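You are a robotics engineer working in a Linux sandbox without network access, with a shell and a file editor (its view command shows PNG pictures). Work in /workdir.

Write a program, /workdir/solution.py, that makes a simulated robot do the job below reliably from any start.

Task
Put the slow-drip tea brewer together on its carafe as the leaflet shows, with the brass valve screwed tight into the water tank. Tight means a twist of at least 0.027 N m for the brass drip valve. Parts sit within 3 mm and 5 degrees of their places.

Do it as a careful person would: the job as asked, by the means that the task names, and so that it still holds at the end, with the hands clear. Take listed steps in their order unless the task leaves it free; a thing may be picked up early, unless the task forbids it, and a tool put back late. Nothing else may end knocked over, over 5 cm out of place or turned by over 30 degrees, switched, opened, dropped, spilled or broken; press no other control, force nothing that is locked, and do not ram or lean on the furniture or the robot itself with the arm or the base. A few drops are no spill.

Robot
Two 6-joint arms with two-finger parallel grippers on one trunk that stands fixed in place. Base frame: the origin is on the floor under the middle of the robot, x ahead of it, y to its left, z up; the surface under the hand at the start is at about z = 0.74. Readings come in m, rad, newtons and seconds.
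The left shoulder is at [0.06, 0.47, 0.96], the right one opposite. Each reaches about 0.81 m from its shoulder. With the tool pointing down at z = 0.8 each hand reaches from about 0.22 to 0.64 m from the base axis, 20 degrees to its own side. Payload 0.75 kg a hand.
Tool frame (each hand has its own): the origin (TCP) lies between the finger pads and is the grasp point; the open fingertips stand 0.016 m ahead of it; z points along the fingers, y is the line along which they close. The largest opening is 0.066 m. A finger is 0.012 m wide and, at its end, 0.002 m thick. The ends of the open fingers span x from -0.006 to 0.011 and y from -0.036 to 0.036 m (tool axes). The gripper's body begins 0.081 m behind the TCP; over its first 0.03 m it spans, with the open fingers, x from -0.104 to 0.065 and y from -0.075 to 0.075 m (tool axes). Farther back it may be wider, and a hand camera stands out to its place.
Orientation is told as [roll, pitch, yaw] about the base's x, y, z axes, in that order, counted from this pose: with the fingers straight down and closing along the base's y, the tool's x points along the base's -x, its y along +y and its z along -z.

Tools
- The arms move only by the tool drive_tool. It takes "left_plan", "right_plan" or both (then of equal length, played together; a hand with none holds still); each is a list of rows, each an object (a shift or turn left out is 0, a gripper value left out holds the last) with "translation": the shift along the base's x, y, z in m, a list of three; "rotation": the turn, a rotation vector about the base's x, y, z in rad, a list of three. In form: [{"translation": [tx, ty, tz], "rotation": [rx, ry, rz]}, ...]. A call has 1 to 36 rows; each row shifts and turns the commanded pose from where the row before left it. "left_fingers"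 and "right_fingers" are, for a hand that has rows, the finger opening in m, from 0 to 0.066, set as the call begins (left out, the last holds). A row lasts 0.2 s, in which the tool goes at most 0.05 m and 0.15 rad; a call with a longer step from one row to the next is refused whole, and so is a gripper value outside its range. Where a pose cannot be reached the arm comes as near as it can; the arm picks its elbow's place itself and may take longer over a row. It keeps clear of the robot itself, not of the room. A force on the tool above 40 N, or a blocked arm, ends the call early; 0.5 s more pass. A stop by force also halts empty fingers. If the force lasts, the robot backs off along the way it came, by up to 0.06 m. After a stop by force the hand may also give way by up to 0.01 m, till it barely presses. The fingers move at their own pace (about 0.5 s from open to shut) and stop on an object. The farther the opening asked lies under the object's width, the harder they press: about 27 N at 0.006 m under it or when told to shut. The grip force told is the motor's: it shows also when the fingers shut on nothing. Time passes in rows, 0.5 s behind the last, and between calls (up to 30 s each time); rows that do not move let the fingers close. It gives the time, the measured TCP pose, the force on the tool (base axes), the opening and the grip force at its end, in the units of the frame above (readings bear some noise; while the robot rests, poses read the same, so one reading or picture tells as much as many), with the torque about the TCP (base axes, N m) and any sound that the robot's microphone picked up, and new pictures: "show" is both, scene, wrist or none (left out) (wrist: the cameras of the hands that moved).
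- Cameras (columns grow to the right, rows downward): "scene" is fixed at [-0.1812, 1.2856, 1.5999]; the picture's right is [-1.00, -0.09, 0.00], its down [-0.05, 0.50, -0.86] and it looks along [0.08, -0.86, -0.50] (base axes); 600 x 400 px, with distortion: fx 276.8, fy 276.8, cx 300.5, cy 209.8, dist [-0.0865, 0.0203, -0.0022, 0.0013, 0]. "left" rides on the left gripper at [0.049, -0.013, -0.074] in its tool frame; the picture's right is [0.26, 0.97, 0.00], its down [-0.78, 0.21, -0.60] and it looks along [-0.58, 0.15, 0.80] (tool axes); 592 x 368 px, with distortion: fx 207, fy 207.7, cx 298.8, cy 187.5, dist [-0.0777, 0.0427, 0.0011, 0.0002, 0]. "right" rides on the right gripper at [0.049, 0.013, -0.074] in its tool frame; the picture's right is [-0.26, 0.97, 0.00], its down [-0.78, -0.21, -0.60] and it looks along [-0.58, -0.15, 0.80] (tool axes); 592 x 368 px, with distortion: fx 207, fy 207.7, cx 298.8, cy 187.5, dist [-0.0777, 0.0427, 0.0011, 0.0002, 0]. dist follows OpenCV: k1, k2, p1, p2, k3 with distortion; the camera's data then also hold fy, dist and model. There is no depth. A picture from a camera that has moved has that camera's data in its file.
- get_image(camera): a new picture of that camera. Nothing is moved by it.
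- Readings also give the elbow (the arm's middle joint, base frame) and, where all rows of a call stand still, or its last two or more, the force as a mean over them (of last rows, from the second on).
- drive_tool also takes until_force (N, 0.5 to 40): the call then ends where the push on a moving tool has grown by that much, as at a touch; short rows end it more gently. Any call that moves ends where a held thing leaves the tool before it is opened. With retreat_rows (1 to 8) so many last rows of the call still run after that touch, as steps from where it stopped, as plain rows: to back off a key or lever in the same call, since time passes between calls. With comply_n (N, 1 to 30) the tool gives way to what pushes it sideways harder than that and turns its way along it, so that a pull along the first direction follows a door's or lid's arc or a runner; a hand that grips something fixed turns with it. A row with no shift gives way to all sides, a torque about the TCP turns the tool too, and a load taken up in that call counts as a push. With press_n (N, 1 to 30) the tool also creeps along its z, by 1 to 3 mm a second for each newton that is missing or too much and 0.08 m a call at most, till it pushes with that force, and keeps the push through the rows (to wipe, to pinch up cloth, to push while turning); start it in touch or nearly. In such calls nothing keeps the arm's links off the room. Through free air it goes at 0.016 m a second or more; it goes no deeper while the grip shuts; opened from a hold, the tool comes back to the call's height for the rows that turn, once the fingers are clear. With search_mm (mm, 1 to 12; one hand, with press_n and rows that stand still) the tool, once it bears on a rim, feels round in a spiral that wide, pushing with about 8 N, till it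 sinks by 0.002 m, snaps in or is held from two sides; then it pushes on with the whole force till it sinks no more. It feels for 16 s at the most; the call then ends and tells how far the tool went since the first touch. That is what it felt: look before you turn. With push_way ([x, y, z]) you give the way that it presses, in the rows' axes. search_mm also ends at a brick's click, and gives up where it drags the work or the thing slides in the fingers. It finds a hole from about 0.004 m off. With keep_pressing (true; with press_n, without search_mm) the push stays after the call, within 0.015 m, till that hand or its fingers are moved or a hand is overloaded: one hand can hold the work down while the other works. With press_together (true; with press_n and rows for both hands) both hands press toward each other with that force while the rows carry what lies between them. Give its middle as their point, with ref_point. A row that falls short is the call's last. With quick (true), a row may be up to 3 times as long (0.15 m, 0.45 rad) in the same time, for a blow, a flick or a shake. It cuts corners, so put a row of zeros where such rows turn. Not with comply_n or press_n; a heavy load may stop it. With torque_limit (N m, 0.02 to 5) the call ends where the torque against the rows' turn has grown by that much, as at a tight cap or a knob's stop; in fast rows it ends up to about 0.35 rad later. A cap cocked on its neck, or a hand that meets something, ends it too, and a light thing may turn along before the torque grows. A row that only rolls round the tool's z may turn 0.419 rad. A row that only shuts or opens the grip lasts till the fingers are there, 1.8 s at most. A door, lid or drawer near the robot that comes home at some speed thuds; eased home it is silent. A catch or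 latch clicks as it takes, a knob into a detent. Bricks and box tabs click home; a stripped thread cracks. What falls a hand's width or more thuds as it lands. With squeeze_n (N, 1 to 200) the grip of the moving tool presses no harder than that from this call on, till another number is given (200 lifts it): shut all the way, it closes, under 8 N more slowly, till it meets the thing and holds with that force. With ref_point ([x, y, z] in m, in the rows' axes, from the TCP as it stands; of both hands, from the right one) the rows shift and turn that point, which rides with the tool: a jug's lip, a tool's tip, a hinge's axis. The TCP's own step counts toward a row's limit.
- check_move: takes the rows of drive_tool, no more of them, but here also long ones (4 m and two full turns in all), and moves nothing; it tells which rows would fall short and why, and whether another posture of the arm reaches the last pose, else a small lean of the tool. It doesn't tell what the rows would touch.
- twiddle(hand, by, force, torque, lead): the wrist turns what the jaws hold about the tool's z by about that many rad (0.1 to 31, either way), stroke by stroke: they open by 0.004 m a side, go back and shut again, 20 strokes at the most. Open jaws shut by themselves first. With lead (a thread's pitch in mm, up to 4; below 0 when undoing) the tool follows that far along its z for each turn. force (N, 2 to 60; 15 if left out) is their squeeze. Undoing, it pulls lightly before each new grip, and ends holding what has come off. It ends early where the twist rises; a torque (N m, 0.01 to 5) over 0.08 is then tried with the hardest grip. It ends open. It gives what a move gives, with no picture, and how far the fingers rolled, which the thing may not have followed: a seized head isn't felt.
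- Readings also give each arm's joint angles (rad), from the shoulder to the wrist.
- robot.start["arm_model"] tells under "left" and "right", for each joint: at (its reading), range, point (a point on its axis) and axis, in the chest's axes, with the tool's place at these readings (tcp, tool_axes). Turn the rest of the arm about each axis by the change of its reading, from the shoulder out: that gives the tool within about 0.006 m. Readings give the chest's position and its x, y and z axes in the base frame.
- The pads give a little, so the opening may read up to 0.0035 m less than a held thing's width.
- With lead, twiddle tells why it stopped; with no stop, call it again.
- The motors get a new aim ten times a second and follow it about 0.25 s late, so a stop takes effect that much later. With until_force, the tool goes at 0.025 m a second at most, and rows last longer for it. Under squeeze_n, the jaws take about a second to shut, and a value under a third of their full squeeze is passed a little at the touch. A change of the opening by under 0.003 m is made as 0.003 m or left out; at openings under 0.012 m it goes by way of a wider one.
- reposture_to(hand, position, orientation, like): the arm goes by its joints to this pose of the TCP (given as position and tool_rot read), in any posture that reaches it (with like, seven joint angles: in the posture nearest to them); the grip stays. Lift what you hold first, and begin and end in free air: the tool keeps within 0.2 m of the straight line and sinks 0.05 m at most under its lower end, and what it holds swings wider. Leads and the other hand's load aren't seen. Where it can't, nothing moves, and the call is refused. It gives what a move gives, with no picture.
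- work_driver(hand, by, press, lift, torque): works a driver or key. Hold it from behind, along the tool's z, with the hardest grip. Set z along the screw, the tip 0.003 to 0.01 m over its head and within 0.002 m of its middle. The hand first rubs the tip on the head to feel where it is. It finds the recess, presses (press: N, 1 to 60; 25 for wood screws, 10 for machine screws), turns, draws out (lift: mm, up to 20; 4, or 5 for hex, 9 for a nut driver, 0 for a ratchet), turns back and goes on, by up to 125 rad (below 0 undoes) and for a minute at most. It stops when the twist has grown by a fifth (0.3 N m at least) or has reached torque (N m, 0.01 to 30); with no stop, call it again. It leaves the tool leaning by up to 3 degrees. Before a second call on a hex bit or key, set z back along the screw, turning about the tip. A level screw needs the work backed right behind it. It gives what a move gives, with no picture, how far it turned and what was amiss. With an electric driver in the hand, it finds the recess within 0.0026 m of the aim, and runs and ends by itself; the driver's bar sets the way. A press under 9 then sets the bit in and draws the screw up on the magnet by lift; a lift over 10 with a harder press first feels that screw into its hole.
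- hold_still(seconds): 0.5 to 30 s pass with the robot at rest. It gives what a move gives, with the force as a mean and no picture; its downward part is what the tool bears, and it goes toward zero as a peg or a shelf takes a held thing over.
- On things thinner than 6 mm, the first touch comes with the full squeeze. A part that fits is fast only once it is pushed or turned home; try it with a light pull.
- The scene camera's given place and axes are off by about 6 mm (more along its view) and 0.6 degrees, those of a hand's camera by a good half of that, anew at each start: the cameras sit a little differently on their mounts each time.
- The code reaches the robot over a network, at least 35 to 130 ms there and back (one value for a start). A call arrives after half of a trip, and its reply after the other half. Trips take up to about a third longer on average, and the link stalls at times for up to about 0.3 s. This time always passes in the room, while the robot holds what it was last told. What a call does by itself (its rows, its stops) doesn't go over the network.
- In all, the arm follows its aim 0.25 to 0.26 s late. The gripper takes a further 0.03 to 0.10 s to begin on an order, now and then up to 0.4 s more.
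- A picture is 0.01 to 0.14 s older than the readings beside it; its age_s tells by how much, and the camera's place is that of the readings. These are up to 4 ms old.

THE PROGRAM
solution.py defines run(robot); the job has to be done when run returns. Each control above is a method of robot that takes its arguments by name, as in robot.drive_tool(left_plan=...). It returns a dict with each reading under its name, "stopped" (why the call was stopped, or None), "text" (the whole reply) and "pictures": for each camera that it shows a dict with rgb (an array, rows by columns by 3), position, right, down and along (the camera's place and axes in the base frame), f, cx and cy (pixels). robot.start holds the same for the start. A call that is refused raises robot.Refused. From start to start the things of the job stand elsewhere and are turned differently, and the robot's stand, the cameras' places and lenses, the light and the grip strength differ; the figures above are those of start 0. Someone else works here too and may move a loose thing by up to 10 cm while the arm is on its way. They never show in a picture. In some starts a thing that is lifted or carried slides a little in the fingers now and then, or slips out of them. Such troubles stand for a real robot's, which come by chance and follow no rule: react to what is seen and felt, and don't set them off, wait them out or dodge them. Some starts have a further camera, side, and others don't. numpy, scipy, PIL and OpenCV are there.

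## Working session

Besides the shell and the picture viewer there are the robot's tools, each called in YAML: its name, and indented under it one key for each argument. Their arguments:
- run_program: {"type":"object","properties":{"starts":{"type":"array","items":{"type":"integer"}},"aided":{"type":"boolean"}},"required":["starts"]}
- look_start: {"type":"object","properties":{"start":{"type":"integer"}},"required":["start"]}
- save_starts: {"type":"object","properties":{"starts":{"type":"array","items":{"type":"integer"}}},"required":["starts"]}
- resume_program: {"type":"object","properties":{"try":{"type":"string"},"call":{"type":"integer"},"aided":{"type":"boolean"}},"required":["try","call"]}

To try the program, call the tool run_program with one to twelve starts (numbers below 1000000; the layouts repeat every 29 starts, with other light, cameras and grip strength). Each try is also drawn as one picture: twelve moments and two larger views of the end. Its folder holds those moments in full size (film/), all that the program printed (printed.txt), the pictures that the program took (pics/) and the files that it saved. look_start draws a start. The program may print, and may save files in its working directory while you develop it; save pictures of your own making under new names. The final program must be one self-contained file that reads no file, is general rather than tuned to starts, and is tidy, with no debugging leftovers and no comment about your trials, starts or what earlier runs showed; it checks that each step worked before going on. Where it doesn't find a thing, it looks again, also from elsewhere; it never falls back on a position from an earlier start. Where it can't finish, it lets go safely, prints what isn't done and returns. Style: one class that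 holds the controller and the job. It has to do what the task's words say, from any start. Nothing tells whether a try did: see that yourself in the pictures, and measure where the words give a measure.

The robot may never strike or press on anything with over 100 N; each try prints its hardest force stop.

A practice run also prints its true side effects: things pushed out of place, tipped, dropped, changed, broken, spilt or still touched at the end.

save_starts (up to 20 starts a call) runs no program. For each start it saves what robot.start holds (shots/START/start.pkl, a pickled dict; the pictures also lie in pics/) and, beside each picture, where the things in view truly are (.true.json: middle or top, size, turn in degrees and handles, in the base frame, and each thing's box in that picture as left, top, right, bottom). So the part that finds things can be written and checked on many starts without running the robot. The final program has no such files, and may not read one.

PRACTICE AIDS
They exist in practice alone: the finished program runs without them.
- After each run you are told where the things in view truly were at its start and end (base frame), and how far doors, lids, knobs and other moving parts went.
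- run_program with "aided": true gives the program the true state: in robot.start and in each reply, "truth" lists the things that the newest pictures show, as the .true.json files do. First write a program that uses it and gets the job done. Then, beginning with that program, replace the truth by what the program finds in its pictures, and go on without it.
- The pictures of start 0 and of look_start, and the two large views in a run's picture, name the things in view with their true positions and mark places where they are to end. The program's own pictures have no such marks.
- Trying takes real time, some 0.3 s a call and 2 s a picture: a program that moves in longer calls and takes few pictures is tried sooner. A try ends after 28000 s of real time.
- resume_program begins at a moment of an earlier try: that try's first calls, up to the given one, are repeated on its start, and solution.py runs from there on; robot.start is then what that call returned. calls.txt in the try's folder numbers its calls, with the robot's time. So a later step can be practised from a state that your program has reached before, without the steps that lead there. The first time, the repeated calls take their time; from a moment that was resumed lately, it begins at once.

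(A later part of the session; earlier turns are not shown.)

View /workdir/pics/m.png

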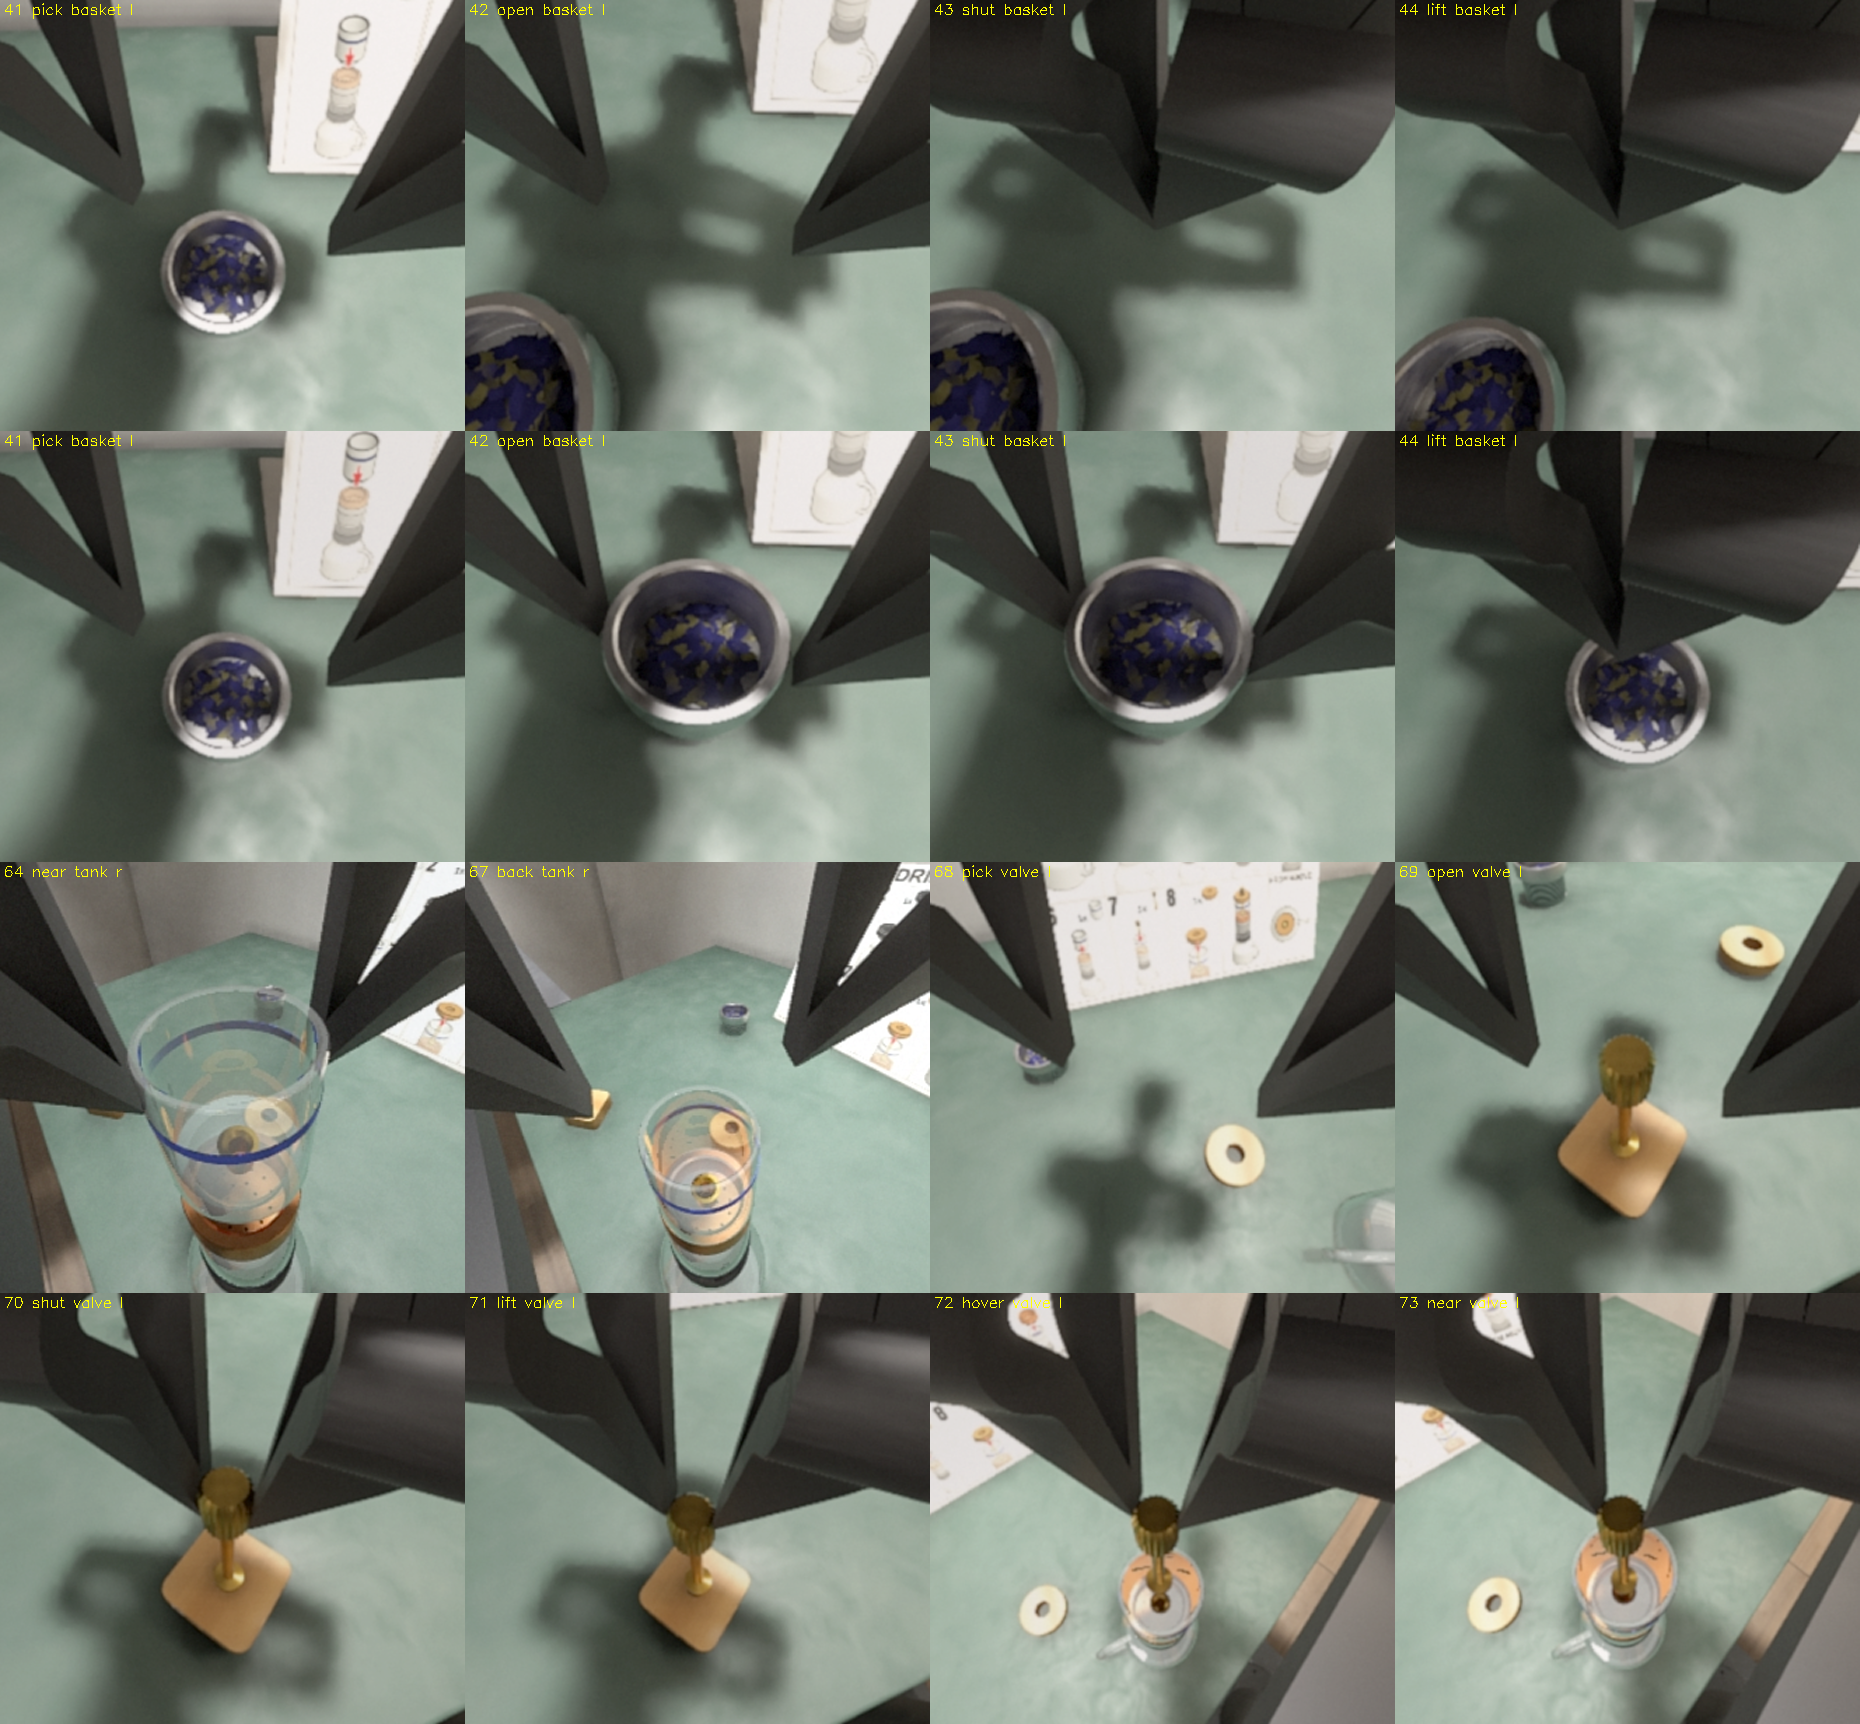

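```bash
cd /workdir && ls && wc -l src/*.py dev/*.py && cat src/a_head.py src/b_move.py
```

```text
dev
lay.py
pics
runs
shots
solution.py
src
start0
  160 src/a_head.py
  111 src/b_move.py
   69 src/c_see.py
   80 src/d_fit.py
  175 src/f_plan.py
   23 dev/an1.py
   34 dev/an2.py
   31 dev/an3.py
   30 dev/an4.py
   25 dev/an5.py
   14 dev/an6.py
   21 dev/an7.py
   23 dev/an8.py
   71 dev/an9.py
   64 dev/base.py
   13 dev/cam.py
   11 dev/e1.py
   16 dev/e10.py
   12 dev/e11.py
   18 dev/e12.py
   97 dev/e13.py
   18 dev/e2.py
   21 dev/e3.py
   17 dev/e4.py
   31 dev/e5.py
   35 dev/e6.py
   15 dev/e7.py
   17 dev/e8.py
   16 dev/e9.py
   39 dev/eng.py
   42 dev/h.py
   16 dev/kin.py
    8 dev/layouts.py
   13 dev/mont.py
   19 dev/p1.py
   29 dev/p2.py
    8 dev/show.py
 1442 total
"""Stacks the slow-drip tea brewer on its carafe and screws the valve in.

Lengths are in metres and angles in radians, except in the tables marked mm.
A pose is a pair (position, rotation matrix) in the base frame.
"""
from types import SimpleNamespace

import cv2
import numpy as np
from numpy.linalg import norm
from scipy.optimize import least_squares
from scipy.spatial.transform import Rotation

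MM = 0.001
UP = np.array([0.0, 0.0, 1.0])
TABLE = 0.74

# The arms.
HANDS = ("left", "right")
SHOULDER = {"left": np.array([0.06, 0.47, 0.96]), "right": np.array([0.06, -0.47, 0.96])}
UPPER_ARM, ELBOW_OFFSET, FOREARM, WRIST = 0.3, 0.0595, 0.3, 0.1998
FINGERS_DOWN = np.diag([-1.0, 1.0, -1.0])
OPEN = 0.066
FRICTION_BAND = np.array([2.5, 17, 7, 3, 4, 3]) * 1e-3     # how far each joint trails its aim

# Outline of a finger near its tip (mm, tool frame, y from the inner face).
FINGER_EDGES = (((-2.1, 0.1, 13.2), (-17.2, 4.3, -27.7), 24),
                ((6.3, 0.0, 15.4), (1.2, -0.1, 15.2), 5),
                ((13.7, 13.7, -11.6), (8.8, 2.9, 13.2), 20))
FINGER_HULL = ((-1.1, 0, 15.3), (8.2, 0, 15.4), (8.2, 1.7, 15.4), (-24, 6, -46), (-20, 6, -75),
               (17.4, 21.7, -30), (26, 6, -46), (26, 30, -46), (24, 32, -68))
# Points on the hand for keeping it clear (mm, tool frame, one side; fingers from the inner face).
FINGER_POINTS = ((-1, 2, 15), (8, 2, 15), (-7, 9, 0), (11, 9, 0), (-13, 15, -15), (14, 15, -15),
                 (-18, 22, -30), (17, 22, -30), (-24, 30, -46), (28, 30, -46), (28, 4, -46),
                 (-24, 42, -65), (28, 42, -65))
BODY_POINTS = ((-45, 75, -81), (0, 75, -81), (35, 75, -81), (-45, 75, -111), (35, 75, -111),
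               (-60, 45, -81), (-104, 35, -81), (-104, 0, -81), (-70, 0, -81), (-104, 35, -130),
               (45, 45, -81), (65, 32, -74), (65, 0, -74), (65, 32, -115), (65, 0, -115),
               (40, 30, -150), (40, 30, -190), (0, 45, -150), (0, 45, -190), (-40, 30, -170))
MOUNT_DOUBT = np.array([0.004, 0.004, 0.006, 0.005, 0.005, 0.005])

# The hand cameras: place (mm) and turn (degrees about x, y, z) in the tool frame.
CAMERA = {"left": ((48.5, -13, -74), (-36.66, 0, 75.15)),
          "right": ((48.5, 13, -74), (-36.66, 0, 104.85))}
PINCH = np.array([3, 0, 9]) * MM      # the middle of the pads near the fingertips

# The parts in the leaflet's order (mm from the foot): the radius that is gripped, the
# height of the grip, the whole height, and how far the foot sinks into the part below.
PARTS = {"carafe": (26.5, 85, 88, 0), "collar": (29, 20, 26, 12), "chamber": (28, 44, 58, 12),
         "basket": (28, 40, 46, 32), "plate": (28, 15, 21, 7), "tank": (28, 56, 70, 10),
         "valve": (8, 93, 104, 0), "lid": (29, 14.5, 19, 7)}
VALVE_SEAT = 170
RISE = {"collar": 30, "chamber": 28, "basket": 48, "plate": 25, "tank": 28, "valve": 80, "lid": 50}
CARAFE_SWEEP = 0.078        # the carafe's radius with its handle, whichever way that points
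STANDOFF = 0.05             # how far the hand stands back along its fingers to look at a part
LEANS = (0, 0.15, 0.3, 0.42, 0.54, 0.64, 0.74)
JOINT_RANGE = np.array([[-2, -1.2, 0.5, -1.2, 0.25, -2.7], [2, 1.2, 2.6, 1.2, 2.1, 2.7]])


def turn(vector):
    return Rotation.from_rotvec(vector).as_matrix()


def turn_between(a, b):
    return Rotation.from_matrix(b @ a.T).as_rotvec()


def about(axis, angle):
    i, j = (axis + 1) % 3, (axis + 2) % 3
    matrix = np.zeros(np.shape(angle) + (3, 3))
    matrix[..., axis, axis] = 1
    matrix[..., i, i] = matrix[..., j, j] = np.cos(angle)
    matrix[..., j, i], matrix[..., i, j] = np.sin(angle), -np.sin(angle)
    return matrix


def about_y(angle):
    return about(1, angle)


def about_z(angle):
    return about(2, angle)


def unit(vectors):
    return vectors / (norm(vectors, axis=-1, keepdims=True) + 1e-12)


def attitude(heading, lean=0.0, roll=0.0):
    """The tool's rotation with the fingers leaning from straight down toward a heading."""
    return about_z(heading) @ about_y(-lean) @ FINGERS_DOWN @ about_z(roll)


def heading_to(hand, point):
    x, y = point[:2] - SHOULDER[hand][:2]
    return np.arctan2(y, x)


def forward(hand, q):
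    """The tool's pose at the joint angles q, for one set of angles or for many."""
    upper = about_z(q[..., 0]) @ about_y(q[..., 1])
    fore = upper @ about_y(q[..., 2])
    tool = fore @ about_z(q[..., 3]) @ about_y(q[..., 4]) @ about_z(q[..., 5])
    wrist = SHOULDER[hand] + upper @ [ELBOW_OFFSET, 0, UPPER_ARM] + FOREARM * fore[..., 2]
    return wrist + WRIST * tool[..., 2], tool


def inverse(hand, position, rotation):
    """The joint angles (elbow up) for poses; out of reach the elbow comes out straight."""
    upper, offset = np.hypot(UPPER_ARM, ELBOW_OFFSET), np.arctan2(ELBOW_OFFSET, UPPER_ARM)
    x, y, z = np.moveaxis(position - WRIST * rotation[..., 2] - SHOULDER[hand], -1, 0)
    cosine = (x * x + y * y + z * z - upper ** 2 - FOREARM ** 2) / (2 * upper * FOREARM)
    bend = np.arccos(np.clip(cosine, -1, 1))
    waist = np.arctan2(y, x)
    lift = np.arctan2(np.hypot(x, y), z) - offset
    lift = lift - np.arctan2(FOREARM * np.sin(bend), upper + FOREARM * np.cos(bend))
    m = about_y(-lift - bend - offset) @ about_z(-waist) @ rotation
    return np.stack([waist, lift, bend + offset, np.arctan2(m[..., 1, 2], m[..., 0, 2]),
                     np.arccos(np.clip(m[..., 2, 2], -1, 1)), np.arctan2(m[..., 2, 1], -m[..., 2, 0])], -1)


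def project(view, points):
    """Pixels of points in a view; what the camera cannot see lands outside the picture."""
    local = (points - view.position) @ view.axes
    depth = np.maximum(local[..., 2], 0.002)
    x, y = local[..., 0] / depth, local[..., 1] / depth
    k1, k2, p1, p2, k3 = view.dist
    r2 = np.minimum(x * x + y * y, 3.2)
    scale = 1 + r2 * (k1 + r2 * (k2 + r2 * k3))
    u = x * scale + 2 * p1 * x * y + p2 * (r2 + 2 * x * x)
    v = y * scale + p1 * (r2 + 2 * y * y) + 2 * p2 * x * y
    return np.stack([u, v], -1) * view.focal + view.centre


def project_edges(view, points, tangents):
    """Pixels of points on edges, and the edges' normals in the picture."""
    pixels = project(view, points)
    along = unit(project(view, points + 1e-4 * tangents) - pixels)
    return pixels, along[..., ::-1] * [-1, 1]


def sample(image, pixels):
    """The image's values between its pixels, and zero outside it."""
    flat = pixels.reshape(-1, 2).astype(np.float32)
    count = len(flat)
    flat = np.vstack([flat, np.zeros((-count % 1024, 2), np.float32)]).reshape(-1, 1024, 2)
    values = cv2.remap(image, flat, None, cv2.INTER_LINEAR)
    return values.reshape(flat.size // 2, -1)[:count].reshape(pixels.shape[:-1] + image.shape[2:])


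def lattice(*axes):
    return np.stack(np.meshgrid(*axes, indexing="ij"), -1).reshape(-1, len(axes))


class Trouble(Exception):
    """A step did not work."""


RINGS={'collar':[(29,26,0),(17,24.5,0)],'lid':[(29,19,0),(10,19,0)],'plate':[(28,21,0),(22,20,0)],'basket':[(28,46,0),(23,45,0)],'tank':[(26.7,70,1),(28,51.5,2)],'chamber':[(26.7,58,1)],'carafe':[(25.5,88,1)]}

class Brewer:
    """The controller of both arms and the job."""

    def __init__(self, robot):
        self.robot = robot
        self.now = robot.start
        self.arms = {hand: self.new_arm(hand) for hand in HANDS}

    def new_arm(self, hand):
        return SimpleNamespace(
            aim=self.reading(hand),             # the commanded pose
            offsets=np.zeros(6),                # true joint angles less the read ones
            mount=np.zeros(6),                  # shift and turn of the camera on the hand
            trail=np.c_[np.zeros(6), FRICTION_BAND],       # per joint: sag and friction band
            doubt=np.array([np.diag([0.01, 0.3 * band]) ** 2 for band in FRICTION_BAND]),
            way=np.zeros(6),                    # the way that each joint last went
            views=[], load=None)

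    # ------------------------------------------------------------------ moving

    def reading(self, hand):
        rotation = Rotation.from_euler("xyz", self.now[hand + "_tool_rot"]).as_matrix()
        return np.array(self.now[hand + "_position"]), rotation @ FINGERS_DOWN

    def joints(self, hand):
        return inverse(hand, *self.reading(hand)) + self.arms[hand].offsets

    def pose(self, hand):
        return forward(hand, self.joints(hand))

    def gap(self, hand):
        return self.now[hand + "_finger_gap"]

    def drive(self, hand, aims, fingers=None, **options):
        """Sends the commanded pose through these poses, one row each."""
        arm, rows = self.arms[hand], []
        position, rotation = arm.aim
        for next_position, next_rotation in aims:
            shift = np.round(next_position - position, 4)
            spin = np.round(turn_between(rotation, next_rotation), 3)
            parts = int(max(norm(shift) / 0.048, norm(spin) / 0.145)) + 1
            rows += [{"translation": list(shift / parts), "rotation": list(spin / parts)}] * parts
            position, rotation = position + shift, turn(spin) @ rotation
        arm.aim = position, rotation
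        if fingers is not None:
            options[hand + "_fingers"] = fingers
        for first in range(0, len(rows), 36):
            self.now = self.robot.drive_tool(**{hand + "_plan": rows[first:first + 36]}, **options)
            if self.now["stopped"] or any("out of reach" in key for key in self.now):
                arm.aim, arm.way = self.reading(hand), np.zeros(6)
                return False
        return True

    def follow(self, hand, path, **options):
        """Leads the joints along a path, aiming ahead of each by its sag and friction."""
        arm, aims = self.arms[hand], []
        start = last = self.joints(hand)
        run = np.zeros(6)
        for q in path:
            way = np.where(abs(q - last) > 0.001, np.sign(q - last), arm.way)
            if (abs(way - arm.way) * arm.trail[:, 1]).max() > 0.012 and not aims:
                slack = arm.way + 0.75 * (way - arm.way)
                aims.append(last + arm.trail[:, 0] + slack * arm.trail[:, 1])
            run = np.where(way == arm.way, run, 0) + abs(q - last)
            aims.append(q + arm.trail[:, 0] + way * arm.trail[:, 1])
            arm.way, last = way, q
        done = self.drive(hand, [forward(hand, q - arm.offsets) for q in aims], **options)
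        if done:
            self.learn_trail(arm, aims[-1] - self.joints(hand), run, norm((last - start)[:3]))
        return done

    def learn_trail(self, arm, trailed, run, travel):
        """One Kalman step per joint on its sag and its friction band."""
        for j in range(6):
            arm.doubt[j] += np.diag([0.001 + 0.015 * min(travel, 1), 0.002 * min(travel, 1)]) ** 2
            if run[j] > 0.001:
                weights = np.array([1.0, arm.way[j]])
                gain = arm.doubt[j] @ weights / (weights @ arm.doubt[j] @ weights + 0.0025 ** 2)
                arm.trail[j] += gain * (trailed[j] - weights @ arm.trail[j])
                arm.doubt[j] -= np.outer(gain, weights @ arm.doubt[j])
        arm.trail[:, 1] = np.clip(arm.trail[:, 1], 0.2 * FRICTION_BAND, 2 * FRICTION_BAND)

    def line(self, hand, position, rotation, step=0.015, **options):
        """Moves the tool straight to a pose."""
        start, axes = self.pose(hand)
        spin = turn_between(axes, rotation)
        count = int(max(norm(position - start) / step, norm(spin) / 0.1)) + 1
        path = [inverse(hand, start + t * (position - start), turn(t * spin) @ axes)
                for t in np.arange(1, count + 1) / count]
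        return self.follow(hand, path, **options)

    def swing(self, hand, position, rotation):
        """Moves to a pose with all joints turning evenly."""
        start, end = self.joints(hand), inverse(hand, position, rotation)
        count = int(max(abs(end - start)[:3].max() / 0.07, abs(end - start).max() / 0.12)) + 1
        return self.follow(hand, np.linspace(start, end, count + 1)[1:])

    def settle(self, hand, position, rotation, point=np.zeros(3), across=1.0 * MM, height=1.5 * MM):
        """Corrects until a point that rides with the tool is where the pose would put it."""
        for _ in range(6):
            at, axes = self.pose(hand)
            miss = at + axes @ point - position - rotation @ point
            if norm(miss[:2]) < across and abs(miss[2]) < height:
                return True
            self.line(hand, position, rotation)
        return False

    def fingers(self, hand, opening, **options):
        self.drive(hand, [self.arms[hand].aim] * 3, fingers=opening, **options)
        return self.gap(hand)
```

```bash
cd /workdir && cat src/c_see.py src/d_fit.py
```

```text
    # ------------------------------------------------------------------ seeing

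    def mount(self, hand, error=None):
        """The camera's pose in the tool frame."""
        error = self.arms[hand].mount if error is None else error
        place, angles = CAMERA[hand]
        axes = Rotation.from_euler("xyz", angles, degrees=True).as_matrix()
        return np.array(place) * MM + axes @ error[:3], axes @ turn(error[3:])

    def look(self, hand):
        """A new picture from a hand's camera, taken at rest."""
        self.drive(hand, [self.arms[hand].aim])
        picture = self.robot.get_image(camera=hand)["pictures"][hand]
        view = SimpleNamespace(
            hand=hand, rgb=picture["rgb"], gap=self.gap(hand), blurred={},
            q=inverse(hand, *self.reading(hand)), dist=picture.get("dist", np.zeros(5)),
            focal=np.array([picture["f"], picture.get("fy", picture["f"])]),
            centre=np.array([picture["cx"], picture["cy"]]))
        self.place_view(view)
        return view

    def place_view(self, view):
        """Gives a view its camera's pose by the present calibration, and masks the fingers."""
        view.tool = position, rotation = forward(view.hand, view.q + self.arms[view.hand].offsets)
        shift, axes = self.mount(view.hand)
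        view.position, view.axes = position + rotation @ shift, rotation @ axes
        view.free = np.zeros(view.rgb.shape[:2], np.float32)
        view.free[3:-3, 3:-3] = 1
        for side in (1, -1):
            hull = (np.array(FINGER_HULL) * MM + [0, view.gap / 2, 0]) * [1, side, 1]
            pixels = project(view, position + hull @ rotation.T)
            cv2.fillConvexPoly(view.free, cv2.convexHull(np.round(pixels).astype(np.int32)), 0)
        view.free = cv2.erode(view.free, np.ones((5, 5)))

    def fit_fingers(self, hand, views):
        """Finds how the camera sits on the hand from the outline of the open fingers."""
        image = np.exp(np.mean([np.log(v.rgb.mean(2) + 15) for v in views], 0)).astype(np.float32)
        points, tangents = [], []
        for side in (1, -1):
            for start, end, count in FINGER_EDGES:
                edge = (np.linspace(start, end, count) * MM + [0, views[0].gap / 2, 0]) * [1, side, 1]
                points.append(edge)
                tangents.append(np.tile(side * unit(edge[-1] - edge[0]), (count, 1)))
        points, tangents = np.vstack(points), np.vstack(tangents)

        def outline(error, shifts=0):
            camera = SimpleNamespace(**vars(views[0]))
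            camera.position, camera.axes = self.mount(hand, error)
            return project_edges(camera, points - shifts, tangents)

        def step(blur, pixels, normals):
            smooth = cv2.GaussianBlur(image, (0, 0), blur)
            return sample(smooth, pixels + 1.3 * blur * normals) - sample(smooth, pixels - 1.3 * blur * normals)

        across, along = np.arange(-12, 12.1, 1.5) * MM, np.arange(-18, 18.1, 2) * MM
        shifts = lattice(across, across, along)
        scores = step(2.0, *outline(np.zeros(6), (shifts @ self.mount(hand, np.zeros(6))[1].T)[:, None]))
        error = np.r_[shifts[np.minimum(scores, 30).mean(1).argmax()], 0, 0, 0]
        for span in (5, 2):
            pixels, normals = outline(error)
            offsets = np.arange(-span, span + 0.01, 0.125)
            profile = step(0.8, pixels[:, None] + offsets[:, None] * normals[:, None], normals[:, None])
            found = pixels + offsets[profile.argmax(1), None] * normals
            error = least_squares(
                lambda e: np.r_[((outline(e)[0] - found) * normals).sum(1) / 0.5, e / MOUNT_DOUBT],
                error, x_scale=MOUNT_DOUBT, loss="soft_l1").x
        self.arms[hand].mount = self.arms[hand].mount_seen = error
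        return np.median(abs(((outline(error)[0] - found) * normals).sum(1)))

    def slopes(self, view, blur):
        """The gradients of the picture's log colours."""
        if blur not in view.blurred:
            smooth = cv2.GaussianBlur(np.log(view.rgb.astype(np.float32) + 25), (0, 0), blur)
            view.blurred[blur] = [cv2.Sobel(smooth, -1, dx, 1 - dx, ksize=1) * (0.5 * blur) for dx in (1, 0)]
        return view.blurred[blur]

    def slope_across(self, view, pixels, normals, blur):
        dx, dy = self.slopes(view, blur)
        return sample(dx, pixels) * normals[..., :1] + sample(dy, pixels) * normals[..., 1:]

    def outline(self, name, foot, count=32):
        angle = np.arange(count) * 2 * np.pi / count
        out = np.c_[np.cos(angle), np.sin(angle), 0 * angle]
        rings = RINGS[name]
        points = np.vstack([foot + (out * r + UP * z) * MM for r, z, _ in rings])
        return points, np.tile(np.cross(UP, out), (len(rings), 1)), np.repeat([k for _, _, k in rings], count)

    def fit_part(self, view, name, foot, spread=0.1):
        top = foot + UP * PARTS[name][2] * MM
        ray = top - view.position
        far = norm(ray)
        ray = ray / far
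        side = unit(np.cross(ray, view.axes[:, 1]))
        basis = np.array([side, np.cross(ray, side), ray]) * far
        points, tangents, kinds = self.outline(name, foot)
        if sample(view.free, project(view, points)).mean() < 0.4:
            return None
        shift = np.zeros(3)
        for blur, wide, n, deep, m in [(1.5, spread, int(spread * 140) * 2 + 1, 0.06, 3), (1.0, 0.01, 7, 0.06, 7), (0.8, 0.003, 7, 0.02, 7), (0.8, 0.001, 5, 0.005, 5)]:
            pixels, normals = project_edges(view, points + shift, tangents)
            flow = np.array([project(view, points + shift + b * 1e-4) - pixels for b in basis]) / 1e-4
            steps = lattice(np.linspace(-wide, wide, n), np.linspace(-wide, wide, n), np.linspace(-deep, deep, m))
            at = pixels + np.tensordot(steps, flow, 1)
            if kinds[0] == 0:
                value = np.tanh(norm(self.slope_across(view, at, normals, blur), axis=-1) / 0.08) - np.tanh(norm(self.slope_across(view, at, normals[:, ::-1] * [1, -1], blur), axis=-1) / 0.08)
            else:
                half = max(blur, 1.0, 207 * 0.0013 / far)
                ridge = (self.slope_across(view, at - normals * half, normals, blur) - self.slope_across(view, at + normals * half, normals, blur))[..., 0] / 2
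                value = np.tanh(np.where(kinds == 1, ridge, -ridge) / 0.04)
            score = (value * sample(view.free, at)).mean(1)
            shift = shift + steps[score.argmax()] @ basis
        return SimpleNamespace(foot=foot + shift, score=score.max(), free=sample(view.free, project(view, points + shift)).mean(), seen=(top + shift - view.position) @ view.axes)

    def calibrate(self, sightings, places, fixed=False):
        """Solves for the arms' joint offsets, the camera mounts and the places of the parts."""
        keys = list(places)
        height = np.array([places[k][2] for k in keys])
        groups = {}
        for hand in HANDS:
            own = [s for s in sightings if s.hand == hand]
            if own:
                groups[hand] = (np.array([s.q for s in own]), np.array([s.seen for s in own]), [keys.index(s.key) for s in own])

        def misses(x):
            spots = np.c_[x[24:].reshape(-1, 2), height]
            out = []
            for i, hand in enumerate(HANDS):
                offsets, error = x[12 * i:12 * i + 6], x[12 * i + 6:12 * i + 12]
                out += [offsets / 0.04, (error - self.arms[hand].mount_seen) / np.r_[[0.0005] * 3, [0.003] * 3]]
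                if hand in groups:
                    q, seen, which = groups[hand]
                    position, rotation = forward(hand, q + offsets)
                    shift, axes = self.mount(hand, error)
                    local = (np.einsum("ni,nij->nj", spots[which] - position, rotation) - shift) @ axes
                    far = norm(local, axis=1, keepdims=True)
                    out += [(np.cross(local, unit(seen)) / np.hypot(0.0005, 0.002 * far)).ravel(),
                            (norm(seen, axis=1) / far[:, 0] - 1) / 0.03]
            out.append((x[24:] - start[24:]) / (0.0003 if fixed else 0.05))
            return np.concatenate(out)

        start = np.concatenate([np.r_[a.offsets, a.mount] for a in self.arms.values()] + [places[k][:2] for k in keys])
        x = least_squares(misses, start, loss="soft_l1", x_scale=0.01, max_nfev=30).x
        x = least_squares(misses, x, loss="cauchy", f_scale=2, x_scale=0.01, max_nfev=30).x
        for i, arm in enumerate(self.arms.values()):
            arm.offsets, arm.mount = x[12 * i:12 * i + 6], x[12 * i + 6:12 * i + 12]
        for k, xy in zip(keys, x[24:].reshape(-1, 2)):
            places[k] = np.r_[xy, places[k][2]]
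        return misses(x)
```

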